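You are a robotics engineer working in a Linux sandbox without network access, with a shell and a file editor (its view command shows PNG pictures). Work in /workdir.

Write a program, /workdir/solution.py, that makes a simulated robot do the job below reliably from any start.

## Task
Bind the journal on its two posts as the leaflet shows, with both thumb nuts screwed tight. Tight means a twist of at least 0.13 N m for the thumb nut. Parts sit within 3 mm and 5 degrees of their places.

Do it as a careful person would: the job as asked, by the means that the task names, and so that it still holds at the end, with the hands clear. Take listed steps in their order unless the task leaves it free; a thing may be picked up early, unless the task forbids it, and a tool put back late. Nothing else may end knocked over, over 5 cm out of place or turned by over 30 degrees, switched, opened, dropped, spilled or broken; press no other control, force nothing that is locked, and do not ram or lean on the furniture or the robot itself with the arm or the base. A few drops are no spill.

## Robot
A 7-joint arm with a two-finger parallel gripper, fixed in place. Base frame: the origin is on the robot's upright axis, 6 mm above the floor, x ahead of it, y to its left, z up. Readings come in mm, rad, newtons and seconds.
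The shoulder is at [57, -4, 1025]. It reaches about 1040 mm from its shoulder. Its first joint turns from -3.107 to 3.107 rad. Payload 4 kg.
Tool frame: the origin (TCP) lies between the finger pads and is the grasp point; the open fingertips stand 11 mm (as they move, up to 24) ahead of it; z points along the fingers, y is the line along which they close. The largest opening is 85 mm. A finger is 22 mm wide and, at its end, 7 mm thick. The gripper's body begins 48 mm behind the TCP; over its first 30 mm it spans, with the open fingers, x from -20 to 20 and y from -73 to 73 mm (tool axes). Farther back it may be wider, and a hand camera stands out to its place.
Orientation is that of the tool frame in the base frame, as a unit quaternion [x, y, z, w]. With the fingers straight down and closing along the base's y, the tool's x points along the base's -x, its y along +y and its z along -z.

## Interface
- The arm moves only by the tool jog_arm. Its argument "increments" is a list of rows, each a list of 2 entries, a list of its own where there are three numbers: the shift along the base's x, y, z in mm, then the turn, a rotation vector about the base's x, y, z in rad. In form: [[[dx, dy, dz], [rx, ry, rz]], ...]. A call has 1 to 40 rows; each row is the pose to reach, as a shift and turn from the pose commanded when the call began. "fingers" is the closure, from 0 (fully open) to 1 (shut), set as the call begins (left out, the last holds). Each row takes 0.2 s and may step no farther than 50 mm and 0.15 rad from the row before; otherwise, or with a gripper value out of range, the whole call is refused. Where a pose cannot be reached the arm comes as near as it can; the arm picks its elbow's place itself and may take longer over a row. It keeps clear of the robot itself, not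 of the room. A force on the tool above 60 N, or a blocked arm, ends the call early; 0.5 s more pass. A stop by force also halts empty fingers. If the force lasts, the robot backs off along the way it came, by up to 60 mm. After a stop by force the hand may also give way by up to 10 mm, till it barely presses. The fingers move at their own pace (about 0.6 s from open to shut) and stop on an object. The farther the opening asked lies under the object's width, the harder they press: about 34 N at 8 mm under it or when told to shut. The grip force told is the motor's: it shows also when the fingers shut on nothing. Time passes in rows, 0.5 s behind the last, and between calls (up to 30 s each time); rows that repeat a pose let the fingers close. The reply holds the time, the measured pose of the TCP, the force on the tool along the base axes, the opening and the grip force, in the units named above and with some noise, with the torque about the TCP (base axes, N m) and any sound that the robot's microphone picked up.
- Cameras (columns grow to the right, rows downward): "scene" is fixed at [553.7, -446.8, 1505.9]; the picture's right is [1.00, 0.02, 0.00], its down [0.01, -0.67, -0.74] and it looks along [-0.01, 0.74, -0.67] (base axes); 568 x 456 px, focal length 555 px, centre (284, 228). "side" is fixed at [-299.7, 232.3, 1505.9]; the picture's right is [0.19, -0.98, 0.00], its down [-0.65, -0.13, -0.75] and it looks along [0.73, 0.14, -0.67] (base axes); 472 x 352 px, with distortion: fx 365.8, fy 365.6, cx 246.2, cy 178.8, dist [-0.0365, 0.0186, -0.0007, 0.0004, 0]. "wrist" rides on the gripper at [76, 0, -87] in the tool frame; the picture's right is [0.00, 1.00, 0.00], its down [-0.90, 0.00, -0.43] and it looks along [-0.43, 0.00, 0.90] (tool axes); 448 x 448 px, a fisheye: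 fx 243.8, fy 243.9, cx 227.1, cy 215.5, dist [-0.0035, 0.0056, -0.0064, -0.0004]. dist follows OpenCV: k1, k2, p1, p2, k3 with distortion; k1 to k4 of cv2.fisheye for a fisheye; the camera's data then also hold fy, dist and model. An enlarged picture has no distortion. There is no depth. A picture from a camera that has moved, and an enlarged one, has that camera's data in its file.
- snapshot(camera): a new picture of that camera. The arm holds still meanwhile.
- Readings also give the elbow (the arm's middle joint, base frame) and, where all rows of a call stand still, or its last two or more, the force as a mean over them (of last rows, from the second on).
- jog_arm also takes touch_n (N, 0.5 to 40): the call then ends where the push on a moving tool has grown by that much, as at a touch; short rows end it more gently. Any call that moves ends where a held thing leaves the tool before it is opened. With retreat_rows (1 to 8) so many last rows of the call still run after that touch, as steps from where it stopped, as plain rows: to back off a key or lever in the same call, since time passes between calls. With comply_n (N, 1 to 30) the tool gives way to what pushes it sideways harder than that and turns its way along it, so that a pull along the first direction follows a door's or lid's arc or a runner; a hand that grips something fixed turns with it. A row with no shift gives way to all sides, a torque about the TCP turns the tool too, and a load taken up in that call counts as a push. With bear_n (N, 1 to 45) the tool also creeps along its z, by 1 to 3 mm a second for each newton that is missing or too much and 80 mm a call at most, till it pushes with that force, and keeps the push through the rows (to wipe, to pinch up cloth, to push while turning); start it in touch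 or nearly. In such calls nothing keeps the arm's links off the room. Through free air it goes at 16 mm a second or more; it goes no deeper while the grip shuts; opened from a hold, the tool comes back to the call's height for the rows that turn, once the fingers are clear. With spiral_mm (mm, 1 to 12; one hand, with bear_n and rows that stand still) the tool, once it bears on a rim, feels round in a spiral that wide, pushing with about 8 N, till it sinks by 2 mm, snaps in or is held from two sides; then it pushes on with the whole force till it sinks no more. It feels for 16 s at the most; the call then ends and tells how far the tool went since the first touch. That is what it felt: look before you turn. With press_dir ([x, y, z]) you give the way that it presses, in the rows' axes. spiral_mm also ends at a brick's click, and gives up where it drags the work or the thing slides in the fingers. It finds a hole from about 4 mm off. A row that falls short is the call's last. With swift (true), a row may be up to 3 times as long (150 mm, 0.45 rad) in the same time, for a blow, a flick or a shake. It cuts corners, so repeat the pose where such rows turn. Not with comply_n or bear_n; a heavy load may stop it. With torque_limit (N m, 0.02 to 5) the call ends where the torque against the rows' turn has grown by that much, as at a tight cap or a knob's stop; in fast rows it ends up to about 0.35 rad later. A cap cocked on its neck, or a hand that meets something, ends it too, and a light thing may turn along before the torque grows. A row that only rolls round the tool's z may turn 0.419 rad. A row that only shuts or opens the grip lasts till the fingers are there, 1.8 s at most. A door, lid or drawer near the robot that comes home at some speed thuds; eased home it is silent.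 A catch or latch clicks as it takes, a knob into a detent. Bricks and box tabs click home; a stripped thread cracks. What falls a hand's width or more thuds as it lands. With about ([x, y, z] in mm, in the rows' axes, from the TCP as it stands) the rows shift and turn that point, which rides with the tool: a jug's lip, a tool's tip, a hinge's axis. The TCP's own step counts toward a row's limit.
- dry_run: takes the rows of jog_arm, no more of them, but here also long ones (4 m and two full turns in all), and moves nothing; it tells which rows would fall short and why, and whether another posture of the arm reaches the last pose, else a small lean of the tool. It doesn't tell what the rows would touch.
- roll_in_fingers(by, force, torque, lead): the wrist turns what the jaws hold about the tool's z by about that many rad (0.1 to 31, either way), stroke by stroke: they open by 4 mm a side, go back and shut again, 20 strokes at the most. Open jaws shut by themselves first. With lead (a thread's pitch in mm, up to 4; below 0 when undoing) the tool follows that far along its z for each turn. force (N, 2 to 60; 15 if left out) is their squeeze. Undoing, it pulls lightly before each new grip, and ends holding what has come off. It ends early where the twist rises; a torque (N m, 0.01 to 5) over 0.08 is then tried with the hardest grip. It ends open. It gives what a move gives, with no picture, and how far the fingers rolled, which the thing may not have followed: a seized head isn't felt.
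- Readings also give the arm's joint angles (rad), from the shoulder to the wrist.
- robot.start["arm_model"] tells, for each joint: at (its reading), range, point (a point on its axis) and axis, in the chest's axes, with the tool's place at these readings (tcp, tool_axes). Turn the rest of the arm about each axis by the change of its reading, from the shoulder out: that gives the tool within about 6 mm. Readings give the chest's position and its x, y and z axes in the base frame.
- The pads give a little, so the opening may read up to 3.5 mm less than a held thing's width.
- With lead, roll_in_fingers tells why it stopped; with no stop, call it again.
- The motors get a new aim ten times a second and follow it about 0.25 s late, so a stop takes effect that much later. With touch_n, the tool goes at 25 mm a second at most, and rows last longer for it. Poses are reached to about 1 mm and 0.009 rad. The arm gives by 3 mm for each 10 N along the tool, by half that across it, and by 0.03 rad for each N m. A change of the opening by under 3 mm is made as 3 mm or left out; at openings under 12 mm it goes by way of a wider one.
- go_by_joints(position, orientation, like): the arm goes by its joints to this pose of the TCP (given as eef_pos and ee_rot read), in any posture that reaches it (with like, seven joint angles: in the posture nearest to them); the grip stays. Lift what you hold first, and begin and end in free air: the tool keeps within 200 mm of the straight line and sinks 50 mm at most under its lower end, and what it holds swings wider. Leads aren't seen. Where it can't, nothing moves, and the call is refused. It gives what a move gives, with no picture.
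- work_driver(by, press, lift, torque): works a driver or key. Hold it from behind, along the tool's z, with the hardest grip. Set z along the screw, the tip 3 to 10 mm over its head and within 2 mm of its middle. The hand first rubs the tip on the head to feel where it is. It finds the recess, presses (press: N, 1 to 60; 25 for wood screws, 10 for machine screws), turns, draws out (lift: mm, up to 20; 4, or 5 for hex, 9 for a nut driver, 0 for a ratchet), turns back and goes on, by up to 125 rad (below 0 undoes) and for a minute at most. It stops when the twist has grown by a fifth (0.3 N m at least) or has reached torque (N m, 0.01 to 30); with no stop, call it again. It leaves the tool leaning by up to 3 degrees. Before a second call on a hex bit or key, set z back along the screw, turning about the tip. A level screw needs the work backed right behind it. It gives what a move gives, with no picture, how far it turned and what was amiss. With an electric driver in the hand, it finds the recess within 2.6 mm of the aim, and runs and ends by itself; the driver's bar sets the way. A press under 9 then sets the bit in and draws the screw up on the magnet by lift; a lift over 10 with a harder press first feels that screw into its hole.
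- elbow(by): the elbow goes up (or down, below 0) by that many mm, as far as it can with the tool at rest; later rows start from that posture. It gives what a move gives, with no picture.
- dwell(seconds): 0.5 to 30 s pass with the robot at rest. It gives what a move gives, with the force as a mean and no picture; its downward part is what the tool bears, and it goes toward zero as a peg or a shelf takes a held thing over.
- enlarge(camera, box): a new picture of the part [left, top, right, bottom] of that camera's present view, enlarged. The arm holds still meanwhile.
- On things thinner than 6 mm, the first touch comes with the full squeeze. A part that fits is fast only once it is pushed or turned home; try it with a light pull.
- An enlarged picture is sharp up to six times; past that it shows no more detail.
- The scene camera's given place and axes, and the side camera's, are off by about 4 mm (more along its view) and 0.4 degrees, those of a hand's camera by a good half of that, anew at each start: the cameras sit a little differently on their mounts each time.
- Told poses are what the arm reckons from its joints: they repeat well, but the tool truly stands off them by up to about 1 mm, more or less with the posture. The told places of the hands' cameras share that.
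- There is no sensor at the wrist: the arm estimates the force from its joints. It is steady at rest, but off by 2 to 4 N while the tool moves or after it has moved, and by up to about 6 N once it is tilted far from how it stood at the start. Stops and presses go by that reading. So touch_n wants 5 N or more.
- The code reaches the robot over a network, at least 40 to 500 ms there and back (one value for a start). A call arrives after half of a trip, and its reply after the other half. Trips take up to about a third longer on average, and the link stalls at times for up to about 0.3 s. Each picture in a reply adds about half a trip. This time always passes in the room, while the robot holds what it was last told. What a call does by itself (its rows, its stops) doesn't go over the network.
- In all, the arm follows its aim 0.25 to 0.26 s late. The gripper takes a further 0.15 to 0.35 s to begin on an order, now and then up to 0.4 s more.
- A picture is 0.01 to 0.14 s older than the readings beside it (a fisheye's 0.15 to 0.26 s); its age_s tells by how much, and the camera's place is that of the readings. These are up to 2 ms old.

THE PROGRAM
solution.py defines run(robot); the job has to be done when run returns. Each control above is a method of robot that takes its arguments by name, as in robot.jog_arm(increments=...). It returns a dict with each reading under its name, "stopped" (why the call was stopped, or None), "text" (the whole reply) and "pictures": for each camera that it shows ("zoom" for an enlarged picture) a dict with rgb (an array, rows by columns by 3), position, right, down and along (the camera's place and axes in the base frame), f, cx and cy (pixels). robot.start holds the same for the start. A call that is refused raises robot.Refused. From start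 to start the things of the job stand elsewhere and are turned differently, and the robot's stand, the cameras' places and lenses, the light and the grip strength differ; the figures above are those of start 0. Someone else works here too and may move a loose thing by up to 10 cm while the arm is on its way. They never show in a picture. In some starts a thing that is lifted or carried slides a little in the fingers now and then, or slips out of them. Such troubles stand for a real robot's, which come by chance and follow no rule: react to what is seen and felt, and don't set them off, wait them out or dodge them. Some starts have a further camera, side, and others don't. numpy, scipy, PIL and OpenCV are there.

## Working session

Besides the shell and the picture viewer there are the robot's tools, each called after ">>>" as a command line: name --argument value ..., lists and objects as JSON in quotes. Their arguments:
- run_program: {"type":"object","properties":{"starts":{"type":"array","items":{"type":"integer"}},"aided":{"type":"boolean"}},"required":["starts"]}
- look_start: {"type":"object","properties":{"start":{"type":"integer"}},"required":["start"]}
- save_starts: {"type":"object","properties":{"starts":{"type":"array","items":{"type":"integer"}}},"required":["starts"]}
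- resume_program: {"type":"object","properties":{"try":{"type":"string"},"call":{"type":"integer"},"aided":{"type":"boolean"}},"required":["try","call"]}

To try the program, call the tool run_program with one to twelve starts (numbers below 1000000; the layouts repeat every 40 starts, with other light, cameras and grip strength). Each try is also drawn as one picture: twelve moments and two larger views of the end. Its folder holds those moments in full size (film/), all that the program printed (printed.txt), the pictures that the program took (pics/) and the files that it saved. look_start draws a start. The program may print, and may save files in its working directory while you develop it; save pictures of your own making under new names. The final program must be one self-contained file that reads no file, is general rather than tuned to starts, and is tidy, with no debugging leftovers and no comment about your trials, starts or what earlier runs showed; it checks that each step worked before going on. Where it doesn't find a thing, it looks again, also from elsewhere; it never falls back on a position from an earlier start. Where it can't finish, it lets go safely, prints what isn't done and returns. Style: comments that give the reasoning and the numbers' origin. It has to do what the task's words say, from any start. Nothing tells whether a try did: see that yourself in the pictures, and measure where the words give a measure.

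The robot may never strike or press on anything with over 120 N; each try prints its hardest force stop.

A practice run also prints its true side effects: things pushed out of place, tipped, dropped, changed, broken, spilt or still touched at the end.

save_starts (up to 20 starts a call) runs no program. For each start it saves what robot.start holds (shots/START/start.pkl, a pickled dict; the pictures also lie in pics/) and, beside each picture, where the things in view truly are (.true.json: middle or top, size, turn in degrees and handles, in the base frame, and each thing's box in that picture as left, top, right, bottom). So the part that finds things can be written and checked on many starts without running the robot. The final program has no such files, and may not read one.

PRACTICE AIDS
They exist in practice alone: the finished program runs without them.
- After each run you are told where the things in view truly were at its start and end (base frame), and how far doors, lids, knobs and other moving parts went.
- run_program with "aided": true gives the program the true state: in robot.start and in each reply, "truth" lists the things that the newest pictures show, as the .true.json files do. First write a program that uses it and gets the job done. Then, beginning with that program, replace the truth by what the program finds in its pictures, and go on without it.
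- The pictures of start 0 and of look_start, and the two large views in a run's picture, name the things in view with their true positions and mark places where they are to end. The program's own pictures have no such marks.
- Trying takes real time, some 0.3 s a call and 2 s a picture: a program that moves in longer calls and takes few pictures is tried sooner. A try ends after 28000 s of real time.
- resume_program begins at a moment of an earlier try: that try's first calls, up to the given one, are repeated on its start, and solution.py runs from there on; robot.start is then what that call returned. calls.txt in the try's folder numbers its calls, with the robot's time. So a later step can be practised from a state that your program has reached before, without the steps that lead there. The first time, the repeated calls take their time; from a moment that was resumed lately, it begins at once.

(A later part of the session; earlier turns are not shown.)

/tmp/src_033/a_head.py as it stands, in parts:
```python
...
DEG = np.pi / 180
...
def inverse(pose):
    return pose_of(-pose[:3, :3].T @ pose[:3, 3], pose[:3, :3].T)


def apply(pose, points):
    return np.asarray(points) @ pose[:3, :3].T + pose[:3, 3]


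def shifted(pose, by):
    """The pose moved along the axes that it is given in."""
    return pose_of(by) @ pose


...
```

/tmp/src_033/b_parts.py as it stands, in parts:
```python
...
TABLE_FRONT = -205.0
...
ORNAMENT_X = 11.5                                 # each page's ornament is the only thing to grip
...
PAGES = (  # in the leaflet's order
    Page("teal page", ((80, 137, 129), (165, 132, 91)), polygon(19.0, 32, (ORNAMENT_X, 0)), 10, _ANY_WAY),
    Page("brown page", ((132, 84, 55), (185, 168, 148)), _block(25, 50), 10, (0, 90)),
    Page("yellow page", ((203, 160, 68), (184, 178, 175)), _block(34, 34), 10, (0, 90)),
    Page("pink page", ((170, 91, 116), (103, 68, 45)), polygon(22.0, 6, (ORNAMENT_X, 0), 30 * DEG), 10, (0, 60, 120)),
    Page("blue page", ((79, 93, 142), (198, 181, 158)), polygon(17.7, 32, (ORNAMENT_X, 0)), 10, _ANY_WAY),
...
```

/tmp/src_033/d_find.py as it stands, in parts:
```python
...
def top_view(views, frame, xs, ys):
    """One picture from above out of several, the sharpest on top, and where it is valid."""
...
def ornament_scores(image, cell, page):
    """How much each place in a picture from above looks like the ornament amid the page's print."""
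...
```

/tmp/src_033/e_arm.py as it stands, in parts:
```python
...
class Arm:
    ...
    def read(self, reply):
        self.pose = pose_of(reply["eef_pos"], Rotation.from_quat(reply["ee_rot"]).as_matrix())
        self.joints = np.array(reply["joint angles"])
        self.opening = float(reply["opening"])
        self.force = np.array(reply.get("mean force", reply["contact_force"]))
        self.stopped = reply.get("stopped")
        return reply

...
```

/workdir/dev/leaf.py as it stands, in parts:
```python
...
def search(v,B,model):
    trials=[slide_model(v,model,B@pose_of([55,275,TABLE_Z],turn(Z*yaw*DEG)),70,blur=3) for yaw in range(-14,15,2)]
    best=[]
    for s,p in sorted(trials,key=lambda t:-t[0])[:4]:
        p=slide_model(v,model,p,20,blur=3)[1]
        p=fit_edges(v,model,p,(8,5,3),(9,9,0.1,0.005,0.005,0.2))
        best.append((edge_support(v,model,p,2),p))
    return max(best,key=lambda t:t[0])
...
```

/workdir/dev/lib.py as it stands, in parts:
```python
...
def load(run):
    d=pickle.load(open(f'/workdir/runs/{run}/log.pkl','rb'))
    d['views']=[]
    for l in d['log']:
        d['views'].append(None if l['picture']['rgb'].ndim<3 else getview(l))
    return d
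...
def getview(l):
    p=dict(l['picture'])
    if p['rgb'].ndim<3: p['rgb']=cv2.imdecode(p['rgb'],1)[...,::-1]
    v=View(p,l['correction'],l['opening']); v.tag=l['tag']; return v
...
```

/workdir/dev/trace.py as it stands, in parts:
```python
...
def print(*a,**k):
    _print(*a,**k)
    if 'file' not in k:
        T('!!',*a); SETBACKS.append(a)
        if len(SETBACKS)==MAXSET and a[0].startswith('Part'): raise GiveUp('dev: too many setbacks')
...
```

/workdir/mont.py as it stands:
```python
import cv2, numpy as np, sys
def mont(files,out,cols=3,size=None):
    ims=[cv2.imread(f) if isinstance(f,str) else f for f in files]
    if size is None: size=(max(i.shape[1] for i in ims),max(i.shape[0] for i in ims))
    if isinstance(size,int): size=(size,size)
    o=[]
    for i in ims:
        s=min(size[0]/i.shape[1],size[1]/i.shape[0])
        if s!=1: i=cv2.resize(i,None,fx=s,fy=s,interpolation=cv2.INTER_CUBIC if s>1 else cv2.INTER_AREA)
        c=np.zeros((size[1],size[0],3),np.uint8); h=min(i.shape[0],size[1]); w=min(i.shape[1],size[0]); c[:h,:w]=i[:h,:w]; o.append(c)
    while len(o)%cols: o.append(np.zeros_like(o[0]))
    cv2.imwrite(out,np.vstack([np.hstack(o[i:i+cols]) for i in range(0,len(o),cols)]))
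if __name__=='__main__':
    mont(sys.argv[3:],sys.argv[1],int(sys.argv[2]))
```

```bash
cd /workdir; cat dev/trace.py; cat dev/lib.py; cat dev/e11.py; tail -60 runs/035_start104/trace.txt
```

```text
# ---- development only: trace of the steps, and every view
import pickle as _pk, time as _tm, traceback as _tb
np.set_printoptions(precision=2,suppress=True,linewidth=200)
LOG=[]; STACK=[]; JOB=[None]; TR=open('trace.txt','w')
def T(*a): print(*a,file=TR,flush=True)
_print=print
def print(*a,**k):
    _print(*a,**k)
    if 'file' not in k:
        T('!!',*a); SETBACKS.append(a)
        if len(SETBACKS)==MAXSET and a[0].startswith('Part'): raise GiveUp('dev: too many setbacks')
SETBACKS=[]; MAXSET=14; MAXTIME=3000
_vi=View.__init__
def _init(self,picture,correction,opening):
    _vi(self,picture,correction,opening); self.n=len(LOG)
    p=dict(picture); p['rgb']=cv2.imencode('.jpg',p['rgb'][...,::-1],[1,95,cv2.IMWRITE_JPEG_SAMPLING_FACTOR,cv2.IMWRITE_JPEG_SAMPLING_FACTOR_444])[1]
    LOG.append(dict(picture=p,correction=correction.copy(),opening=opening,tag='/'.join(STACK[-2:]),step=len(JOB[0].bound),fits=[],arm=JOB[0].arm.pose.copy(),load=JOB[0].load and (JOB[0].load.kind.name,JOB[0].load.width,JOB[0].load.held.copy())))
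View.__init__=_init
def _b(pose):
    B=JOB[0].board
    if B is None or pose is None: return pose
    p=inverse(B)@pose; return '%s y%.0f t%.1f'%(p[:3,3].round(1),heading(p)/DEG,min(angle_between(p[:3,2],Z),angle_between(p[:3,2],-Z))/DEG)
def _h(l): return '%s sk%.1f'%(l.held[:3,3].round(2),angle_between(l.held[:3,2],-Z)/DEG) if l else None
_es=edge_support
SUP=[0]
def edge_support(view,model,pose,tolerance=0.3):
    r=_es(view,model,pose,tolerance)
    if len(model(apply(inverse(pose),view.eye)))>45 or model is tip_model: SUP[0]=r
    if hasattr(view,'n'): LOG[view.n]['fits'].append((edge_pixels(view,model,pose)[1].astype(np.float32),r))
    return r
_sr=search_ring
def search_ring(view,*a):
    r=_sr(view,*a)
    if r and r.evidence>5: LOG[view.n]['fits'].append((edge_pixels(view,ring_model(r.kind),r.pose)[1].astype(np.float32),r.evidence))
    return r
def _wrap(name,show=None):
    f=getattr(Job,name)
    def g(self,*a,**k):
        JOB[0]=self; STACK.append(name); t=_tm.process_time()
        try: r=f(self,*a,**k)
        finally: STACK.pop()
        if show: T('%s[c%d v%d %.1fs]'%(name,CALLS[0],len(LOG)-1,_tm.process_time()-t),show(self,r,*a,**k))
        return r
    setattr(Job,name,g)
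def _things(s,l=None): return '; '.join('%s %s e%.0f'%(t.kind.name.split()[-1 if isinstance(t.kind,Ring) else 0],_b(t.pose),t.evidence) for t in (s.loose if l is None else l))
for _n,_s in dict(
    find_board=lambda s,r:(s.board[:3,3],round(heading(s.board)/DEG,1),s.arm.correction[:3,3]),
    survey=lambda s,r,y,aim,thorough:'%s %d beads %d nuts: '%(thorough,sum(t.kind is BEAD for t in s.loose),sum(t.kind is NUT for t in s.loose))+_things(s),
    find_pages=None,find_rings=lambda s,r,*a:'hints '+_things(s,r),
    look_closely=lambda s,r,t:'%s %s e%.0f sup%.2f %s'%(t.kind.name,_b(t.pose),t.evidence,SUP[0],'' if r else 'NOT THERE'),
    plan_grasp=lambda s,r,*a:r and '%s held %s direct %s'%(_b(r.tool),_h(r.load),r.direct),
    take_stock=lambda s,r,*a:'%d beads %d nuts %d pages'%(sum(t.kind is BEAD for t in s.loose),sum(t.kind is NUT for t in s.loose),len(s.pages())),look_at_face=None,
    pick=lambda s,r,*a:'open %.1f q%s'%(s.arm.opening,s.arm.joints[[2,3,6]]),
    measure_load=lambda s,r:'%s sup%.2f part %s F%s'%(_h(s.load),SUP[0],_b(s.arm.pose@s.load.held),s.arm.force.round(1)),
    find_tips=lambda s,r,p:'%s %s sup%.2f %s'%(r,apply(inverse(s.board),s.tips if p is None else s.tips[p])[...,:2].ravel(),SUP[0],'off %s'%s.hole_offsets(p).ravel() if 'pass_step' in STACK else ''),
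    pass_step=None,
    plan_spot=lambda s,r,*a:_b(r),
    set_down=lambda s,r:_b(s.loose[-1].pose),
    find_on_posts=lambda s,r,*a:'%s sup%.2f'%(_b(r),SUP[0]),
    add=lambda s,r,k,p:'==== %d %s done at %.0f s, wall %.0f'%(len(s.bound),k.name,NOW[0],_tm.time()-T0),
    ).items(): _wrap(_n,_s)
CALLS=[0]; NOW=[0]; T0=_tm.time(); LATE=[]
class _Robot:
    def __init__(self,robot): self._r=robot; self.start=robot.start; self.Refused=robot.Refused
    def __getattr__(self,name):
        f=getattr(self._r,name)
        def g(**k):
            r=f(**k); CALLS[0]+=1
            if r.get('stopped') or 'bear_n' in k or name=='roll_in_fingers' or 'sound' in r['text']:
                keep=[l for l in r['text'].split('\n') if not l.startswith(('ee_rot','gripper_f','joint a','elbow','chest','joints allow','time_s'))]
                T('  call',CALLS[0],name,{a:b for a,b in k.items() if a!='increments'},' | '.join(keep).replace('the force on the tool changed by as much as was asked; the commanded pose now lies on the row\'s line, as far along as the tool got','TOUCH'))
            NOW[0]=r.get('time_s',NOW[0])
            if NOW[0]>MAXTIME and not LATE: LATE.append(1); raise GiveUp('dev: time')
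            return r
        return g
_run=run
def run(robot):
    _t0=_tm.time()
    try: _run(_Robot(robot))
    except Exception: T(_tb.format_exc()); _print(_tb.format_exc()[-600:])
    finally:
        j=JOB[0]; T('wall %.0f s'%(_tm.time()-_t0))
        _pk.dump(dict(log=LOG,B=j.board,correction=j.arm.correction),open('log.pkl','wb'))
import glob,pickle,sys,time
sys.path.insert(0,'/workdir')
import mont
for _f in sorted(glob.glob('/workdir/src/[a-z]_*.py')): exec(compile(open(_f).read(),_f,'exec'))
np.set_printoptions(precision=2,suppress=True,linewidth=220)
def load(run):
    d=pickle.load(open(f'/workdir/runs/{run}/log.pkl','rb'))
    d['views']=[]
    for l in d['log']:
        d['views'].append(None if l['picture']['rgb'].ndim<3 else getview(l))
    return d
def draw(v,items=(),scale=1,crop=None,text=None):
    im=cv2.resize(np.ascontiguousarray(v.rgb[...,::-1]).astype(np.uint8),None,fx=scale,fy=scale,interpolation=cv2.INTER_CUBIC)
    for k,(model,pose) in enumerate(items):
        _,px,_=edge_pixels(v,model,pose)
        for p in px: cv2.circle(im,tuple(np.round(((p+.5)*scale-.5)*16).astype(int)),12,[(0,255,0),(255,0,255),(255,255,0)][k%3],-1,cv2.LINE_AA,4)
    if crop is not None:
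        c=(v.project(crop[0])*scale).astype(int); r=int(crop[1]/v.pixel_size(crop[0])*scale)
        im=cv2.getRectSubPix(im,(2*r,2*r),(float(c[0]),float(c[1])))
        im=cv2.resize(im,(300,300),interpolation=cv2.INTER_CUBIC)
    if text: cv2.putText(im,text,(3,14),0,0.5,(255,255,255),1,cv2.LINE_AA)
    return im
import colorsys
def truth_pages(d):
    return {next(p for p in PAGES if p.name.split()[0]==t['name'].split()[0]):t for t in d['truth'] if 'bead' not in t['name']}

def getview(l):
    p=dict(l['picture'])
    if p['rgb'].ndim<3: p['rgb']=cv2.imdecode(p['rgb'],1)[...,::-1]
    v=View(p,l['correction'],l['opening']); v.tag=l['tag']; return v
def show(run,idx,out='/tmp/a.png',cols=5,size=300):
    d=load(run); ims=[]
    for i in idx:
        l=d['log'][i]; im=draw(getview(l),text='%d %s %s'%(i,l['tag'].split('/')[-1],' '.join('%.2f'%f[1] for f in l['fits'][:1])))
        fits=l['fits'] if 'ring' in l['tag'] else sorted([f for f in l['fits'] if len(f[0])>0.7*max(len(g[0]) for g in l['fits'])],key=lambda f:-f[1])[:1]
        for px,_ in fits:
            for p in px: cv2.circle(im,tuple(np.round(p*16).astype(int)),14,(0,255,0),-1,cv2.LINE_AA,4)
        ims.append(im)
    mont.mont(ims,out,cols,size)
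if __name__=='__main__':
    show(sys.argv[1],[i for a in sys.argv[2].split(',') for i in (range(int(a.split('-')[0]),int(a.split('-')[-1])+1))],cols=int(sys.argv[3]) if len(sys.argv)>3 else 5,size=int(sys.argv[4]) if len(sys.argv)>4 else 300)


# ---- experiment: the whole job, with parts let go on the way as a slip would
import random as _rnd
MAXTIME=3600; MAXSET=30
_lu=Job.line_up; DROPS=[]
def line_up(s,post):
    n=len(s.bound); r=_rnd.Random(int(s.board[0,3]*7)*100+n)
    if n not in DROPS and r.random()<(0.6 if post is None else 0.6 if n>15 else 0.25):
        DROPS.append(n)
        a,d=r.uniform(0,6.28),r.choice((r.uniform(0,4),r.uniform(5,90),r.uniform(5,40)))
        s.measure_load(); s.go(shifted(s.over_tips(post,HOVER+2),[d*np.cos(a),d*np.sin(a),0]),15)
        T('DROP at',_b(s.arm.pose@s.load.held)); s.let_go(); raise Setback('dev drop')
    return _lu(s,post)
Job.line_up=line_up
find_tips[c611 v319 0.1s] True [-36.61 -43.21 -37.35  40.94] sup0.79 
measure_load[c612 v320 0.0s] [-7.65 -7.14 23.74] sk0.9 sup0.81 part [-99.  -55.9  95.9] y-0 t0.6 F[ 1.  -0.3  0.5]
measure_load[c614 v321 0.0s] [-8.37 -7.49 24.04] sk0.4 sup0.87 part [-2.7 -0.4 87.4] y1 t0.5 F[-0.6 -0.1 -1.1]
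measure_load[c616 v322 0.0s] [-8.06 -7.85 24.3 ] sk0.2 sup0.86 part [-1.  -0.9 88.2] y1 t0.4 F[ 0.5  0.2 -0.9]
measure_load[c618 v323 0.0s] [-7.9  -7.2  23.83] sk0.5 sup0.78 part [-0.9 -0.7 77.6] y1 t0.8 F[2.1 0.5 1.5]
  call 619 jog_arm {'touch_n': 6.0} eef_pos: [372.8, 325.0, 849.9] | contact_force: [1.0, 0.8, -1.2] | moment: [-0.1, 0.26, 0.08] | opening: 35.3 | stopped in row 7: TOUCH
measure_load[c620 v324 0.0s] [-8.19 -7.38 22.59] sk1.6 sup0.88 part [-1.  -0.4 74. ] y1 t2.7 F[ 1.   0.8 -1.2]
find_tips[c622 v326 0.1s] True [-36.94 -43.82 -37.27  40.41] sup0.92 off [ -0.38   0.42 -10.29  -1.27   0.82  -9.71]
  call 623 jog_arm {'touch_n': 6.0} eef_pos: [372.2, 325.6, 851.3] | contact_force: [1.6, 0.2, 0.0] | moment: [0.02, 0.31, 0.17] | opening: 35.3 | stopped in row 8: TOUCH
measure_load[c624 v327 0.0s] [-8.24 -7.38 23.23] sk2.3 sup0.87 part [-0.9 -0.3 74.3] y0 t1.0 F[1.6 0.2 0. ]
find_tips[c626 v329 0.1s] True [-36.74 -43.32 -37.16  40.81] sup1.00 off [  0.01   0.27  -9.87  -0.31   0.36 -10.13]
  call 627 jog_arm {'touch_n': 6.0} eef_pos: [372.1, 325.4, 851.2] | contact_force: [1.2, -0.1, 0.2] | moment: [0.12, 0.26, 0.17] | opening: 35.3 | stopped in row 7: TOUCH
measure_load[c628 v330 0.0s] [-7.99 -7.41 22.53] sk2.5 sup0.85 part [-0.6 -0.2 74.8] y0 t0.8 F[ 1.2 -0.1  0.2]
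find_tips[c630 v332 0.1s] False [-36.9  -43.72 -37.32  40.4 ] sup0.00 off [  0.39   0.54 -10.11   0.2    0.53  -9.89]
measure_load[c632 v333 0.0s] [-8.43 -7.35 22.27] sk5.4 sup0.93 part [-0.3 -0.9 70.2] y0 t3.8 F[0.6 0.4 0.4]
measure_load[c634 v334 0.0s] [-8.84 -7.19 22.15] sk5.5 sup0.87 part [-1.6 -1.5 69.1] y0 t0.2 F[ 1.9 -0.4  0.9]
find_on_posts[c638 v335 0.1s] [-2.1 -1.  58. ] y0 t0.5 sup0.44
add[c638 v335 13.7s] ==== 13 blue page done at 1075 s, wall 2389
plan_grasp[c638 v335 0.2s] [204.  -50.1  25.9] y30 t0.0 held [-0.    0.   20.88] sk0.0 direct True
look_closely[c641 v336 0.1s] spacer bead [204.2 -50.3   5. ] y-0 t0.1 e65 sup0.44 
plan_grasp[c641 v336 0.2s] [204.2 -50.3  25.9] y45 t0.1 held [ 0.   -0.   20.89] sk0.0 direct True
measure_load[c646 v337 0.0s] [ 0.11  0.26 19.98] sk1.1 sup0.98 part [204.5 -50.3  35.6] y-0 t0.7 F[ 1.1  0.8 -0.7]
pick[c646 v337 0.7s] open 17.3 q[0.36 1.78 0.04]
find_tips[c648 v338 0.0s] True [-36.96 -42.39] sup1.00 
measure_load[c649 v339 0.0s] [ 0.53  0.93 20.42] sk0.9 sup0.83 part [ -57.7 -113.2   96.7] y30 t0.2 F[ 1.6 -0.1 -0.5]
measure_load[c651 v340 0.0s] [-0.08  0.41 20.23] sk1.1 sup0.87 part [-37.  -42.1  89.4] y30 t0.2 F[ 1.4 -0.9  0.5]
measure_load[c653 v341 0.0s] [ 0.31  0.25 20.17] sk0.6 sup0.82 part [-36.8 -42.1  79.6] y30 t1.0 F[ 0.1 -0.1  0.8]
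  call 654 jog_arm {'touch_n': 6.0} eef_pos: [307.8, 322.9, 850.1] | contact_force: [1.2, -0.6, 1.1] | moment: [0.08, 0.29, 0.22] | opening: 17.3 | stopped in row 5: TOUCH
measure_load[c655 v342 0.1s] [ 0.63  0.69 20.25] sk0.8 sup0.79 part [-37.6 -41.9  76.3] y30 t0.4 F[ 1.2 -0.6  1.1]
find_tips[c656 v343 0.0s] True [-37.1  -42.56] sup0.69 off [ -0.16   0.76 -10.  ]
measure_load[c658 v344 0.0s] [ 0.33  0.3  20.18] sk1.1 sup0.82 part [-36.7 -42.9  71.6] y30 t1.0 F[ 1.5 -1.5  0.8]
find_on_posts[c662 v345 0.0s] [-36.6 -42.   63.4] y-0 t0.2 sup0.80
add[c662 v345 1.3s] ==== 14 spacer bead done at 1110 s, wall 2539
plan_grasp[c662 v345 0.2s] [230.2  63.9  25.9] y60 t0.2 held [-0.01  0.   20.9 ] sk0.0 direct True
look_closely[c664 v346 0.1s] spacer bead [231.8  63.4   5. ] y-0 t0.1 e64 sup0.80 
plan_grasp[c664 v346 0.2s] [231.8  63.4  25.9] y75 t0.1 held [ 0.   -0.   20.89] sk0.0 direct True
measure_load[c669 v347 0.0s] [-0.06  0.5  20.55] sk1.1 sup0.82 part [232.8  63.3  34.8] y-0 t1.1 F[ 1.6  1.3 -0.7]
pick[c669 v347 0.6s] open 17.3 q[0.24 1.34 0.36]
find_tips[c671 v348 0.0s] True [-36.95  41.96] sup0.98 
measure_load[c672 v349 0.0s] [ 0.13  1.07 21.1 ] sk0.8 sup0.82 part [-16.4 -31.6  95.8] y30 t0.2 F[0.3 0.8 0.1]
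measure_load[c674 v350 0.0s] [-0.1   0.37 20.6 ] sk0.7 sup0.82 part [-37.1  41.8  90.8] y30 t0.6 F[ 1.1 -1.   0. ]
measure_load[c676 v351 0.0s] [ 0.51  0.34 20.49] sk0.9 sup0.82 part [-36.6  42.3  78.8] y30 t0.4 F[ 2.3 -0.1  0.1]
  call 677 jog_arm {'touch_n': 6.0} eef_pos: [362.1, 387.7, 850.4] | contact_force: [1.1, -0.7, 1.8] | moment: [0.07, 0.39, 0.13] | opening: 17.3 | stopped in row 4: TOUCH
measure_load[c678 v352 0.1s] [ 0.31  0.5  20.38] sk0.9 sup0.42 part [-37.   42.3  76.5] y30 t0.2 F[ 1.1 -0.7  1.8]
find_tips[c679 v353 0.0s] True [-36.36  41.68] sup0.72 off [ -0.25   0.6  -10.  ]
measure_load[c681 v354 0.0s] [-0.2   0.64 20.5 ] sk1.1 sup0.80 part [-36.6  41.6  71.6] y30 t0.2 F[ 1.5 -0.2 -0.1]
find_on_posts[c685 v355 0.0s] [-36.9  42.1  63.2] y0 t0.6 sup0.80
add[c685 v355 1.3s] ==== 15 spacer bead done at 1143 s, wall 2638
find_rings[c702 v370 10.4s] hints 
find_rings[c709 v376 0.8s] hints 
survey[c710 v376 11.7s] False 0 beads 2 nuts: nut [154.2 103.4   5. ] y0 t0.1 e60; nut [253.3 141.5   5. ] y0 t0.1 e58
find_rings[c716 v381 0.8s] hints 
find_rings[c721 v385 0.8s] hints 
survey[c722 v385 2.7s] True 0 beads 2 nuts: nut [154.2 103.4   5. ] y0 t0.1 e60; nut [253.3 141.5   5. ] y0 t0.1 e58
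find_rings[c729 v391 0.9s] hints 
find_rings[c736 v397 0.8s] hints 
survey[c736 v397 4.6s] True 0 beads 2 nuts: nut [154.2 103.4   5. ] y0 t0.1 e60; nut [253.3 141.5   5. ] y0 t0.1 e58
take_stock[c736 v397 19.0s] 0 beads 2 nuts 5 pages
!! Stopped, as no front cover was found that can be gripped. Not done: front cover, thumb nut, thumb nut.
wall 2758 s
```

```bash
cd /workdir; grep -n "survey\|take_stock\|DROP\|!!" runs/035_start104/trace.txt | cut -c1-700; python3 dev/lib.py 035_start104 356-376 6 260
```

```text
4:survey[c47 v36 32.4s] False 10 beads 2 nuts: pink [326.4 -84.6   2.4] y107 t1.3 e0; teal [359.4  98.4   3.2] y111 t0.2 e0; bead [104.  102.9   5. ] y-0 t0.2 e65; bead [132.8  27.9   5. ] y-0 t0.1 e59; bead [ -20.3 -127.2    5. ] y-0 t0.2 e57; bead [230.   63.9   5. ] y-0 t0.2 e65; bead [174.1  27.8   5. ] y-0 t0.1 e59; nut [153.9 103.    5. ] y0 t0.1 e58; bead [  82.9 -141.4    5. ] y-0 t0.1 e56; bead [111.9 -31.3   5. ] y-0 t0.1 e57; bead [137.  -69.3   5. ] y-0 t0.1 e51; nut [253.2 140.9   5. ] y0 t0.1 e58; bead [203.9 -50.3   5. ] y-0 t0.0 e51; bead [169.9 -28.2   5. ] y-0 t0.0 e53; blue [-299.9   79.     3.6] y1 t0.8 e0; brown [-331.9  -87.     3.5] y-15 t0.9 e0; yellow [-169.7   79.4 
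5:take_stock[c47 v36 32.4s] 10 beads 2 nuts 5 pages
13:DROP at [-0.   2.9 89. ] y-0 t0.3
14:!! Part 1: dev drop.
19:survey[c98 v69 15.4s] False 10 beads 2 nuts: pink [326.6 -84.2   2.5] y107 t1.3 e0; teal [ 7.4  0.  31.9] y1 t29.8 e0; bead [104.  103.4   5. ] y0 t0.2 e62; bead [ -20.1 -126.9    5. ] y-0 t0.2 e56; bead [230.2  64.2   5. ] y-0 t0.2 e61; bead [133.   28.2   5. ] y-0 t0.1 e60; nut [154.2 103.2   5. ] y0 t0.1 e60; bead [  83.1 -141.1    5. ] y-0 t0.1 e58; bead [174.2  28.1   5. ] y-0 t0.1 e60; bead [137.1 -69.    5. ] y-0 t0.1 e52; nut [253.3 141.3   5. ] y0 t0.1 e58; bead [112.  -30.9   5. ] y-0 t0.1 e54; bead [204.1 -49.9   5. ] y-0 t0.0 e50; bead [170.1 -27.9   5. ] y-0 t0.0 e54; blue [-300.    79.6    3.4] y1 t1.0 e0; brown [-331.9  -86.7    3.5] y-15 t0.9 e0; yellow [-169.7   79.9    2
20:take_stock[c98 v69 15.4s] 10 beads 2 nuts 5 pages
76:!! Part 5: the spacer bead isn't in the fingers as planned.
81:survey[c230 v130 13.8s] False 8 beads 2 nuts: pink [326.5 -84.    2. ] y107 t1.4 e0; bead [104.  103.2   5. ] y0 t0.2 e63; bead [230.   64.2   5. ] y-0 t0.1 e64; bead [ 78.  -49.8   5. ] y-0 t0.1 e50; nut [153.9 103.3   5. ] y0 t0.1 e57; bead [  82.8 -140.9    5. ] y-0 t0.1 e60; bead [137. -69.   5.] y-0 t0.1 e52; bead [173.9  28.2   5. ] y-0 t0.1 e61; bead [169.9 -27.9   5. ] y-0 t0.0 e56; bead [203.8 -49.9   5. ] y-0 t0.0 e52; nut [253.1 141.2   5. ] y0 t0.1 e58; blue [-300.    79.4    3.4] y1 t0.9 e0; yellow [-169.6   79.4    3. ] y2 t0.4 e0
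82:take_stock[c230 v130 13.8s] 8 beads 2 nuts 5 pages
120:DROP at [-1.  -5.5 89.8] y0 t0.1
121:!! Part 7: dev drop.
126:survey[c322 v178 29.4s] False 6 beads 2 nuts: pink [326.7 -84.2   2.5] y107 t1.3 e0; yellow [14.8 -6.5 35.2] y0 t1.3 e0; bead [230.3  64.3   5. ] y-0 t0.2 e64; nut [154.3 103.2   5. ] y0 t0.1 e59; bead [  83.3 -141.     5. ] y-0 t0.1 e57; bead [174.2  28.2   5. ] y-0 t0.1 e62; bead [204.2 -49.9   5. ] y-0 t0.0 e52; bead [137.3 -69.    5. ] y-0 t0.1 e52; bead [170.2 -27.9   5. ] y-0 t0.0 e56; nut [253.4 141.2   5. ] y0 t0.1 e57; blue [-299.6   79.2    3.3] y1 t0.8 e0
127:take_stock[c322 v178 29.4s] 6 beads 2 nuts 5 pages
177:DROP at [-36.   36.9  89.4] y1 t0.2
178:!! Part 10: dev drop.
183:survey[c437 v232 31.3s] False 4 beads 2 nuts: pink [ 9.6 74.5 28.8] y22 t18.4 e0; bead [230.3  64.5   5. ] y-0 t0.2 e63; nut [154.3 103.4   5. ] y0 t0.1 e60; bead [174.3  28.3   5. ] y-0 t0.1 e63; bead [204.2 -49.7   5. ] y-0 t0.0 e52; nut [253.5 141.4   5. ] y0 t0.1 e58; bead [170.2 -27.7   5. ] y-0 t0.0 e56; blue [-299.8   79.     3.8] y1 t0.9 e0
184:take_stock[c437 v232 31.3s] 4 beads 2 nuts 5 pages
204:DROP at [ -1.3 -78.9  92.5] y30 t0.3
205:!! Part 11: dev drop.
210:survey[c513 v275 13.0s] False 4 beads 2 nuts: blue [-299.8   79.4    3.7] y1 t0.7 e0; bead [   3.1 -107.     5. ] y-0 t0.1 e55; bead [230.2  64.1   5. ] y-0 t0.2 e63; nut [154.1 103.2   5. ] y0 t0.1 e60; bead [204.  -49.9   5. ] y-0 t0.0 e52; bead [174.   28.3   5. ] y-0 t0.1 e62; nut [253.2 141.2   5. ] y0 t0.1 e57
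211:take_stock[c513 v275 13.0s] 4 beads 2 nuts 5 pages
248:DROP at [-2.1 -5.3 89.2] y1 t0.3
249:!! Part 13: dev drop.
254:survey[c599 v315 10.7s] False 2 beads 2 nuts: blue [12.5 -7.7 58.5] y0 t0.4 e0; bead [230.2  64.    5. ] y-0 t0.2 e65; nut [154.2 103.    5. ] y0 t0.1 e59; bead [204.  -50.1   5. ] y-0 t0.0 e51; nut [253.3 141.    5. ] y0 t0.1 e58
255:take_stock[c599 v315 10.7s] 2 beads 2 nuts 5 pages
311:survey[c710 v376 11.7s] False 0 beads 2 nuts: nut [154.2 103.4   5. ] y0 t0.1 e60; nut [253.3 141.5   5. ] y0 t0.1 e58
314:survey[c722 v385 2.7s] True 0 beads 2 nuts: nut [154.2 103.4   5. ] y0 t0.1 e60; nut [253.3 141.5   5. ] y0 t0.1 e58
317:survey[c736 v397 4.6s] True 0 beads 2 nuts: nut [154.2 103.4   5. ] y0 t0.1 e60; nut [253.3 141.5   5. ] y0 t0.1 e58
318:take_stock[c736 v397 19.0s] 0 beads 2 nuts 5 pages
319:!! Stopped, as no front cover was found that can be gripped. Not done: front cover, thumb nut, thumb nut.
```

View /tmp/a.png

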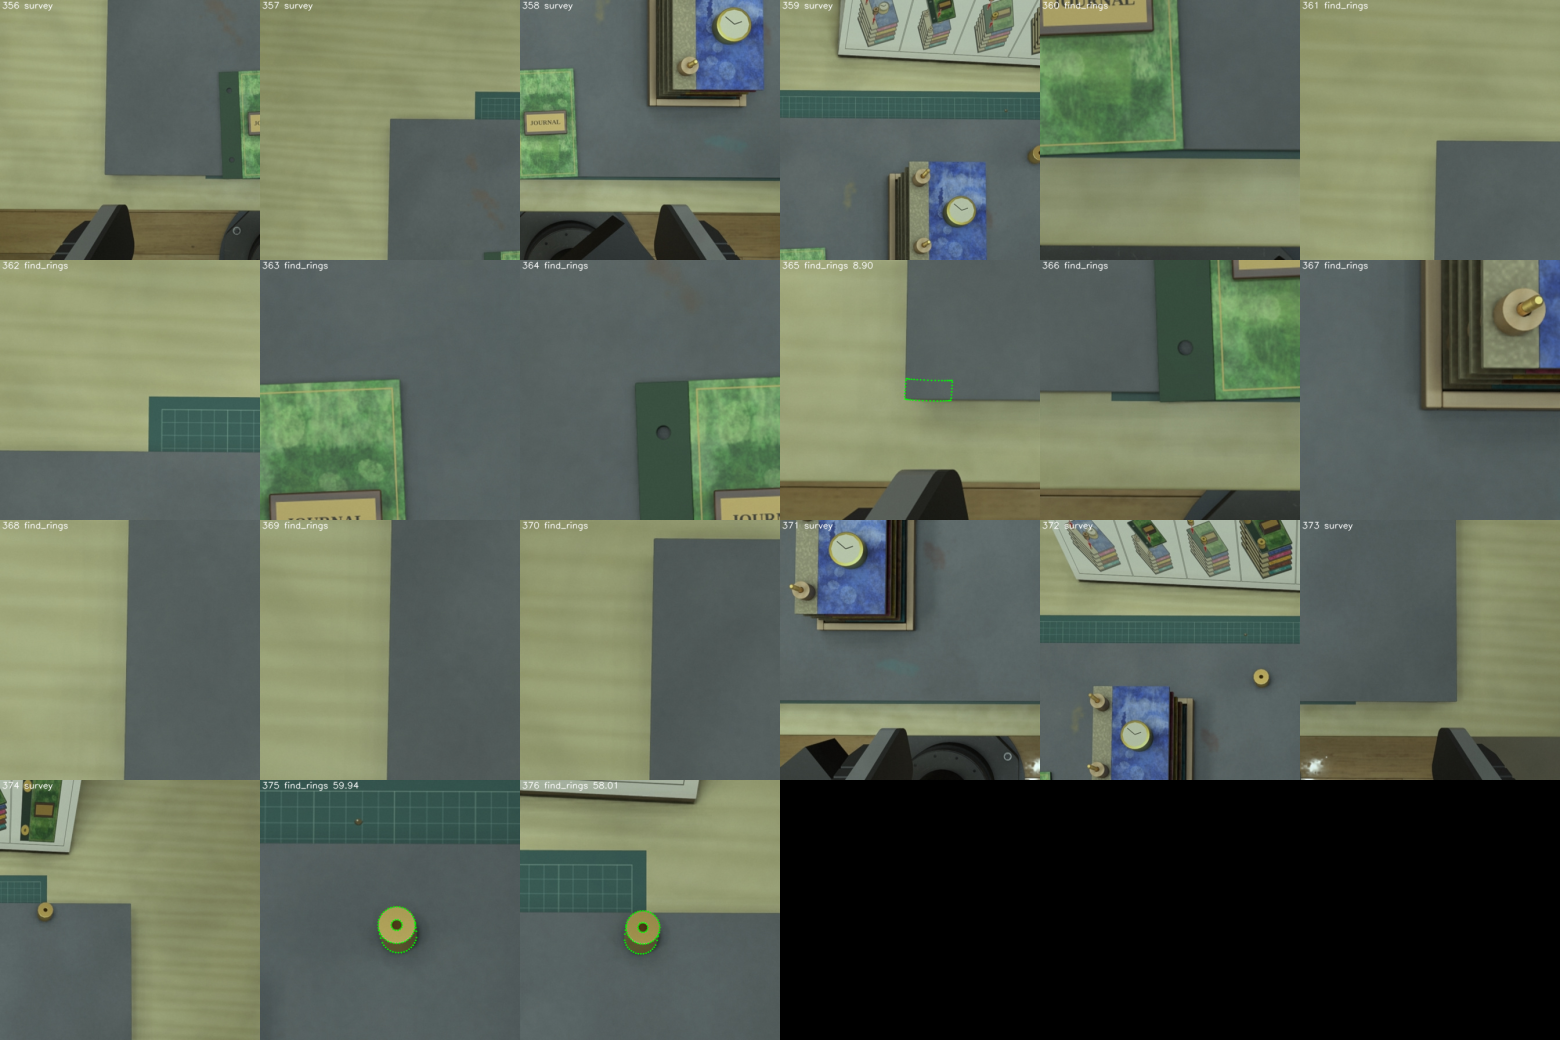

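```bash
cd /workdir; cat src/b_parts.py; cat > /tmp/t1.py <<'E'
from dev.lib import *
import sys
d=load('035_start104'); B=d['B']
tiles=[getview(d['log'][i]) for i in range(356,360)]
x=-200
xs, ys = np.arange(x - 285, x + 285, 3), np.arange(TABLE_FRONT - 10, 230, 3)
frame=shifted(B,Z*13)
image,cov=top_view(tiles,frame,xs,ys)
for p in PAGES:
    s=ornament_scores(image,3,p)*cov
    r,c=np.unravel_index(s.argmax(),s.shape)
    print(p.name,s.max(),xs[c],ys[r],p.colours)
p=PAGES[-1]
s=ornament_scores(image,3,p)*cov
r,c=np.unravel_index(s.argmax(),s.shape)
print(image[r-1:r+2,c-3:c+4].mean((0,1)), image[r+8:r+12,c-3:c+4].mean((0,1)), image[r-12:r-8,c-3:c+4].mean((0,1)), image[r+40:r+50,c-3:c+4].mean((0,1)))
E
cp /tmp/t1.py dev/t1.py; python3 -m dev.t1
```

```text
# ----------------------------------------------------------------- the parts and the hand, as sizes
# All sizes were measured in rectified wrist pictures, good to about 0.3 mm.

BOARD = rectangle(-380, 380, -160, 160)
TABLE_Z = -18.0                                   # the board is this thick
TABLE_FRONT = -205.0
LEAFLET, LEAFLET_SLOPE = rectangle(-213, 213, 0, 320), pose_of(rotation=turn(X * 60 * DEG))
BEHIND_MAT = apply(shifted(LEAFLET_SLOPE, [0, 228, TABLE_Z]), at_height(LEAFLET * [1.5, 1], 0))  # it stands in there
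JIG, JIG_HEIGHT = rectangle(-56.5, 56.5, -74, 74), 10.0
SHEET, SHEET_THICKNESS = rectangle(-47.5, 47.5, -65, 65), 3.0    # pages and covers alike
PRINT = rectangle(-23.5, 47.5, -65, 65)           # the coloured part, beside the spine strip
PANEL = rectangle(-23, 43.25, -60.25, 60.25)      # the orange paper inside the back cover
PANEL_Z = 3.3
HOLES, HOLE_RADIUS = np.array([[-35.5, -42.0], [-35.5, 42.0]]), 3.2
POST_HEIGHT, POST_RADIUS, TIP_RADIUS = 81.0, 2.45, 1.5           # the tip is chamfered to a flat
THREAD = 10.0                                     # the threaded length; it ends in a small step
PITCH = 0.8                                       # that of an M5 thread, as the posts are 5 mm thick
TIGHT = 0.13                                      # N m, from the task
ORNAMENT_X = 11.5                                 # each page's ornament is the only thing to grip
BEVEL = 0.7                                       # its rounded edge shows this far below its top
RING_HEIGHT = 10.0                                # beads and nuts alike


@dataclass(frozen=True, eq=False)
class Page:
    """A kind of page. Its frame: the middle of the upper face, z up, x away from the holes."""
    name: str
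    colours: tuple        # typical RGB of the print and of the ornament
    ornament: np.ndarray  # outline
    height: float         # of the ornament
    grips: tuple          # directions in which the fingers can close on it, in degrees from x


@dataclass(frozen=True)
class Ring:
    """A bead or a nut. Its frame: the middle, z along the bore."""
    name: str
    radius: float
    bore: float           # radius


def _block(length, width):
    return rectangle(ORNAMENT_X - length / 2, ORNAMENT_X + length / 2, -width / 2, width / 2)


_ANY_WAY = tuple(range(0, 180, 15))
PAGES = (  # in the leaflet's order
    Page("teal page", ((80, 137, 129), (165, 132, 91)), polygon(19.0, 32, (ORNAMENT_X, 0)), 10, _ANY_WAY),
    Page("brown page", ((132, 84, 55), (185, 168, 148)), _block(25, 50), 10, (0, 90)),
    Page("yellow page", ((203, 160, 68), (184, 178, 175)), _block(34, 34), 10, (0, 90)),
    Page("pink page", ((170, 91, 116), (103, 68, 45)), polygon(22.0, 6, (ORNAMENT_X, 0), 30 * DEG), 10, (0, 60, 120)),
    Page("blue page", ((79, 93, 142), (198, 181, 158)), polygon(17.7, 32, (ORNAMENT_X, 0)), 10, _ANY_WAY),
    Page("front cover", ((96, 127, 70), (158, 126, 62)), _block(50, 28), 9, (0, 90)),
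)
BEAD = Ring("spacer bead", 8.85, 3.0)
NUT = Ring("thumb nut", 10.74, 3.15)


@dataclass(eq=False)
class Thing:
    kind: object              # a Page or a Ring
    pose: np.ndarray
    evidence: float = 0       # for a ring, see ring_evidence
    board: np.ndarray = None  # the board's pose as it showed beside a ring that lies near its edge


CAMERA_MOUNT = pose_of([75.7, 0.1, -87.3],        # as drawn; the true one is calibrated at each start
                       turn(Y * -25.5 * DEG) @ np.array([[0.0, -1, 0], [1, 0, 0], [0, 0, 1]]))
STROKE = 85.0                                     # the widest opening
PAD_HALF_WIDTH = 11.0
PALM_Z = -48.0


def fingertip_z(opening):
    """The fingers swing on 57 mm links, so their tips advance from 11 to 24 mm as they close."""
    return 11 + 0.96 * (np.sqrt(57.15 ** 2 - (opening / 2 - 4.95) ** 2) - 43.1)


def hand_boxes(opening):
    """The hand as boxes (low corner, high corner) in the tool frame; the first four are the fingers."""
    half, tip = opening / 2, fingertip_z(opening)
    one_side = [((-11, half, tip - 37), (11, half + 7.5, tip)),             # pad
                ((-9, half + 7, tip - 37), (9, half + 14, tip - 5)),        # the finger's back
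                ((-15, half - 3, tip - 55), (15, half + 34, tip - 32)),     # knuckle
                ((-18, 5, -95), (18, 73, tip - 55))]                        # links
    boxes = []
    for (x0, y0, z0), (x1, y1, z1) in one_side:
        boxes += [((x0, y0, z0), (x1, y1, z1)), ((x0, -y1, z0), (x1, -y0, z1))]
    boxes += [((-20, -38, -100), (20, 38, PALM_Z)),                         # palm
              ((-54, -16, -121), (-30, 16, -80)),                           # plug
              ((-38, -38, -200), (38, 38, -98)),                            # body
              ((-48, -48, -350), (48, 48, -200)),                           # wrist
              ((37, -49, -168), (78, 49, -130)),                            # the arm's own camera
              ((38, -15, -122), (98, 15, -79))]                             # hand camera
    return np.array(boxes, float)

teal page 0.20424761039453768 -269 166.0 ((80, 137, 129), (165, 132, 91))
brown page 0.22081438762548963 -485 -188.0 ((132, 84, 55), (185, 168, 148))
yellow page 0.07145998318114331 -485 -188.0 ((203, 160, 68), (184, 178, 175))
pink page 0.06164912581593325 25 -212.0 ((170, 91, 116), (103, 68, 45))
blue page 0.6928967830476713 40 22.0 ((79, 93, 142), (198, 181, 158))
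front cover 0.17737942523301395 -479 -212.0 ((96, 127, 70), (158, 126, 62))
[nan nan nan] [nan nan nan] [nan nan nan] [nan nan nan]/workdir/dev/t1.py:16: RuntimeWarning: Mean of empty slice.
  print(image[r-1:r+2,c-3:c+4].mean((0,1)), image[r+8:r+12,c-3:c+4].mean((0,1)), image[r-12:r-8,c-3:c+4].mean((0,1)), image[r+40:r+50,c-3:c+4].mean((0,1)))
numpy/_core/_methods.py:136: RuntimeWarning: invalid value encountered in divide
  ret = um.true_divide(
```

```bash
cd /workdir; cat src/c_vision.py
```

```text
# ------------------------------------------------------------------------------ pictures and edges

def past_hand(points, opening, eye=CAMERA_MOUNT[:3, 3]):
    """Which points, given in the tool frame, the fingers and the palm don't hide from the camera."""
    rays = points - eye + 1e-9
    seen = np.ones(rays.shape[:-1], bool)
    for low, high in hand_boxes(opening)[:9]:
        a, b = (low - 0.4 - eye) / rays, (high + 0.4 - eye) / rays
        enter, leave = np.minimum(a, b).max(-1), np.maximum(a, b).min(-1)
        seen &= ~((enter < leave) & (enter < 1) & (leave > 0))
    return seen


class View:
    """An enlarged (hence distortion-free) wrist picture, with the camera's calibrated pose."""

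    def __init__(self, picture, correction, opening):
        axes = np.array([picture["right"], picture["down"], picture["along"]]).T
        self.told = pose_of(picture["position"], Rotation.from_matrix(axes).as_matrix())
        self.pose = self.told @ correction
        self.tool = self.told @ inverse(CAMERA_MOUNT)
        self.opening = opening
        self.f = float(picture["f"])
        self.centre = np.array([picture["cx"], picture["cy"]]) - 0.5  # told from the pixel's corner
        self.rgb = np.asarray(picture["rgb"], np.float32)
        self._blurred = {0: self.rgb}
        self._fields = {}

    @property
    def eye(self):
        return self.pose[:3, 3]

    def project(self, points):
        local = (np.asarray(points) - self.eye) @ self.pose[:3, :3]
        return local[..., :2] / np.maximum(local[..., 2:], 1e-6) * self.f + self.centre

    def pixel_size(self, point):
        return float((np.asarray(point) - self.eye) @ self.pose[:3, 2]) / self.f

    def onto_plane(self, pixels, point, normal=Z):
        flat = (np.asarray(pixels, float) - self.centre) / self.f
        rays = np.concatenate([flat, np.ones_like(flat[..., :1])], -1) @ self.pose[:3, :3].T
        return self.eye + rays * (((point - self.eye) @ normal) / (rays @ normal))[..., None]

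    def shows(self, points, border=3):
        """Which points are inside the picture and not behind the fingers or the palm."""
        pixels = self.project(points)
        framed = ((pixels > border) & (pixels < np.array(self.rgb.shape[1::-1]) - 1 - border)).all(-1)
        to_tool = inverse(self.tool)
        return framed & past_hand(apply(to_tool, points), self.opening, apply(to_tool, self.eye))

    def blurred(self, sigma):
        key = round(sigma * 2) / 2
        if key not in self._blurred:
            self._blurred[key] = cv2.GaussianBlur(self.rgb, (0, 0), key)
        return self._blurred[key]

    def colours(self, pixels, sigma=0):
        return sample(self.blurred(sigma), pixels)

    def edge_field(self, sigma):
        """Per pixel, an edge's doubled direction as a vector, of length 1 for any clear edge."""
        key = max(1.0, round(sigma * 2) / 2)
        if key not in self._fields:
            image = np.log(self.blurred(key) + 15)  # ratios, so that shade doesn't matter
            gx, gy = (cv2.Sobel(image, -1, *d, scale=key / 8) for d in ((1, 0), (0, 1)))
            field = np.dstack([(gx * gx - gy * gy).sum(2), 2 * (gx * gy).sum(2)])
            size = np.linalg.norm(field, axis=2, keepdims=True) + 1e-9
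            self._fields[key] = field / size * np.sqrt(size) / (np.sqrt(size) + 0.06)
        return self._fields[key]

    def from_above(self, frame, xs, ys):
        """The picture laid onto the frame's xy plane (rows follow ys), and where it is valid."""
        points = apply(frame, np.dstack([*np.meshgrid(xs, ys), np.zeros((len(ys), len(xs)))]))
        shrink = abs(xs[1] - xs[0]) / self.pixel_size(points[len(ys) // 2, len(xs) // 2])
        return self.colours(self.project(points), 0.4 * shrink if shrink > 1.3 else 0), self.shows(points)


def sample(image, pixels):
    """The image's values at fractional pixels, for any shape of array."""
    flat = np.asarray(pixels, np.float32).reshape(-1, 2)
    rows = -(-len(flat) // 1024)
    grid = np.resize(flat, (rows, 1024, 2))
    values = cv2.remap(image, grid, None, cv2.INTER_LINEAR, borderMode=cv2.BORDER_REPLICATE)
    return values.reshape(rows * 1024, -1)[:len(flat)].reshape(*np.shape(pixels)[:-1], -1)


# An edge model is a function that, given the camera's place in the thing's own frame, returns the
# edges in sight as rows [point, direction, darker]. Where darker is 1 the picture has to get darker
# to the right of the direction (seen from above); that tells a rim from the foot of its wall.

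def outline_edges(outline, z, spacing, darker=0.0):
    """Points along an anticlockwise outline (clockwise for a hole), clear of its corners."""
    rows = []
    for a, b in zip(outline, np.roll(outline, -1, 0)):
        count = max(1, round(np.linalg.norm(b - a) / spacing))
        for share in (np.arange(count) + 0.5) / count:
            rows.append([*(a + share * (b - a)), z, *unit(b - a), 0, darker])
    return np.array(rows)


def circle_edges(centre, radius, count, darker=0.0):
    """Points on a level circle; a negative radius makes it a hole."""
    out = at_height(polygon(1, count), 0)
    return np.c_[centre + out * abs(radius), np.cross(Z, out) * np.sign(radius), np.full(count, darker)]


def wall_in_sight(edges, eye):
    """Sine of the angle under which the wall below each point of a rim is seen."""
    return (np.cross(edges[:, 3:6], Z) * unit(eye - edges[:, :3])).sum(1)


def with_shaded_wall(edges, eye):
    return np.c_[edges[:, :6], wall_in_sight(edges, eye) > 0.05]


def edge_pixels(view, model, pose):
    """The model's visible edge points in the picture: rows, pixels and normals to the right."""
    rows = model(apply(inverse(pose), view.eye))
    rows = rows[view.shows(apply(pose, rows[:, :3]))]
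    pixels = view.project(apply(pose, rows[:, :3]))
    along = unit(view.project(apply(pose, rows[:, :3] + 0.1 * rows[:, 3:6])) - pixels)
    return rows, pixels, np.c_[-along[:, 1], along[:, 0]]


def seek_edges(view, pixels, normals, darker, reach):
    """Distance in pixels from each point to the best edge across it, and that edge's contrast."""
    step = max(0.5, reach / 8)
    offsets = np.arange(-np.ceil(reach / step) - 2, np.ceil(reach / step) + 3) * step
    along = np.c_[normals[:, 1], -normals[:, 0]]
    grid = (pixels[:, None, None] + offsets[:, None, None] * normals[:, None, None]
            + np.arange(-2, 3)[:, None] * max(1, step) * along[:, None, None])
    profile = view.colours(grid, max(0.5, 0.7 * step)).mean(2)  # the mean along it calms the texture
    slope = profile[:, 2:] - profile[:, :-2]
    strength = np.linalg.norm(slope, axis=2)
    strength[(slope.sum(2) > 0) & (darker[:, None] > 0)] = 0
    left, mid, right = strength[:, :-2], strength[:, 1:-1], strength[:, 2:]
    offsets = offsets[2:-2]
    merit = mid * ((mid >= left) & (mid > right)) * np.exp(-(offsets / reach) ** 2)
    at = np.arange(len(pixels)), merit.argmax(1)
    curve = np.minimum(left[at] - 2 * mid[at] + right[at], -1e-6)
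    distance = offsets[at[1]] + step * np.clip(0.5 * (left[at] - right[at]) / curve, -0.5, 0.5)
    contrast = mid[at] / (profile[:, 2:-2][at].mean(1) + 20) * (merit[at] > 0)
    return distance, contrast


def fit_edges(view, model, guess, reaches, slack, axes=np.eye(3)):
    """The pose that lays the model's edges on the picture's, sought within ever shorter reaches (mm).
    Slack tells how far it may be off the guess, along and about the axes. Robust weights let hidden
    or wrongly matched stretches drop out."""
    def moved(step):
        return pose_of(guess[:3, 3] + axes @ step[:3], turn(axes @ step[3:]) @ guess[:3, :3])

    step, prior = np.zeros(6), np.asarray(slack, float) ** -2
    size = view.pixel_size(guess[:3, 3])
    for reach in reaches:
        rows, pixels, normals = edge_pixels(view, model, moved(step))
        if len(rows) < 6:
            break
        distance, contrast = seek_edges(view, pixels, normals, rows[:, 6], max(1.5, reach / size))
        error, trust = -distance * size, np.clip(contrast / 0.15, 0, 1) ** 2 / 0.3 ** 2  # an edge is good to 0.3 mm
        slopes = np.array([((view.project(apply(moved(step + probe), rows[:, :3])) - pixels) * normals).sum(1)
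                           for probe in 1e-4 * np.eye(6)]).T * size / 1e-4
        change = np.zeros(6)
        for scale in (reach, reach / 2, reach / 3, reach / 4, reach / 4):
            weight = trust / (1 + ((error + slopes @ change) / scale) ** 2) ** 2
            change = -np.linalg.solve(slopes.T @ (slopes * weight[:, None]) + np.diag(prior),
                                      slopes.T @ (error * weight) + step * prior)
        step = step + change
    return moved(step)


def edge_support(view, model, pose, tolerance=0.3):
    """The share of the model's edges in sight that the picture bears out (0 if few are in sight)."""
    rows, pixels, normals = edge_pixels(view, model, pose)
    if len(rows) < 0.3 * len(model(apply(inverse(pose), view.eye))):
        return 0.0
    tolerance = max(0.8, tolerance / view.pixel_size(pose[:3, 3]))
    distance, contrast = seek_edges(view, pixels, normals, rows[:, 6], 4 * tolerance)
    return float(np.mean((np.abs(distance) < tolerance) * np.clip(contrast / 0.06, 0, 1)))


def doubled(directions):
    """Directions at twice their angle, so that opposite ones are alike."""
    return np.c_[directions[:, 0] ** 2 - directions[:, 1] ** 2, 2 * directions[:, 0] * directions[:, 1]]


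def slide_model(view, model, pose, reach, normal=Z, blur=0.4):
    """Slide the model over the picture by up to reach, in the plane with that normal, to where its
    edges agree best. Returns the agreement (-1 to 1) and the pose."""
    rows, pixels, normals = edge_pixels(view, model, pose)
    if len(rows) < 12:
        return -1.0, pose
    size = view.pixel_size(pose[:3, 3])
    sigma = max(1.0, blur / size)
    steps = np.arange(-round(reach / size / sigma), round(reach / size / sigma) + 1) * sigma
    shifts = grid_points(steps, steps)
    scores = (sample(view.edge_field(sigma), pixels + shifts[:, None]) * doubled(normals)).sum(2).mean(1)
    place = view.onto_plane(view.project(pose[:3, 3]) + shifts[scores.argmax()], pose[:3, 3], normal)
    return float(scores.max()), pose_of(place, pose[:3, :3])
```

```bash
cd /workdir; ls runs | wc -l; du -sh runs; ls runs/*/log.pkl | wc -l; cat > dev/t1.py <<'E'
from dev.lib import *
import re,os
out=[]
for f in sorted(glob.glob('runs/*/log.pkl')):
    run=f.split('/')[1]
    if int(run[:3])<19: continue
    tr=open(f'runs/{run}/trace.txt').read()
    m=re.search(r'^survey\[c(\d+) v(\d+).*',tr,re.M)
    if not m or int(m[1])>90 or 'find_board' not in tr[:m.start()]: continue
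    d=load(run); B=d['B']
    idx=[i for i,l in enumerate(d['log'][:int(m[2])+1]) if l['tag'].endswith('/survey')]
    tiles=[getview(d['log'][i]) for i in idx]
    xs, ys = np.arange(-485, 485, 3.), np.arange(TABLE_FRONT - 10, 230, 3.)
    # per half
    eyes=np.array([apply(inverse(B),t.eye)[0] for t in tiles])
    halves=[]
    for sgn in (1,-1):
        ts=[t for t,e in zip(tiles,eyes) if e*sgn>0][-4:]
        if not ts: continue
        x=200*sgn; xs=np.arange(x-285,x+285,3.)
        image,cov=top_view(ts,shifted(B,Z*13),xs,ys)
        halves.append((xs,ys,image.astype(np.uint8),cov))
    pages={}
    for n,p,y in re.findall(r'(teal|brown|yellow|pink|blue|front) \[([^\]]*)\] y(-?\d+)',m[0]):
        p=np.array(p.split(),float); a=float(y)*DEG
        pages[n]=p[:2]+ORNAMENT_X*np.array([np.cos(a),np.sin(a)])
    out.append((run,halves,pages))
    print(run,len(pages),end='; ',flush=True)
pickle.dump(out,open('/tmp/tops.pkl','wb'))
E
time python3 -m dev.t1
```

```text
121
8.5G	runs
110
020_start0 6; 020_start10 6; 020_start11 6; 020_start12 6; 020_start9 6; 021_start0 6; 021_start1 6; 021_start10 6; 021_start11 6; 021_start12 6; 021_start13 6; 021_start16 6; 021_start3 6; 021_start4 6; 021_start6 6; 023_start14 6; 023_start15 5; 023_start17 6; 023_start18 6; 023_start19 6; 023_start20 6; 023_start21 6; 023_start22 6; 023_start23 6; 023_start53 6; 023_start8 6; 023_start9 6; 027_start0 6; 027_start1 6; 027_start14 6; 027_start19 6; 027_start22 6; 027_start3 6; 027_start4 6; 027_start8 6; 028_start42 6; 028_start44 6; 028_start45 5; 028_start47 6; 028_start48 6; 028_start54 6; 028_start59 6; 028_start62 6; 032_start88 6; 032_start96 6; 032_start99 6; 033_start122 6; 033_start127 6; 033_start133 6; 033_start138 6; 033_start24 6; 033_start25 6; 033_start26 5; 033_start27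 6; 033_start28 6; 033_start29 6; 034_start64 6; 034_start66 6; 034_start69 6; 035_start100 6; 035_start104 5; 035_start105 6; 035_start107 6; 035_start108 6; 035_start109 6; 035_start131 6; 035_start135 5; 
real	0m19.542s
user	0m16.090s
sys	0m0.770s
```

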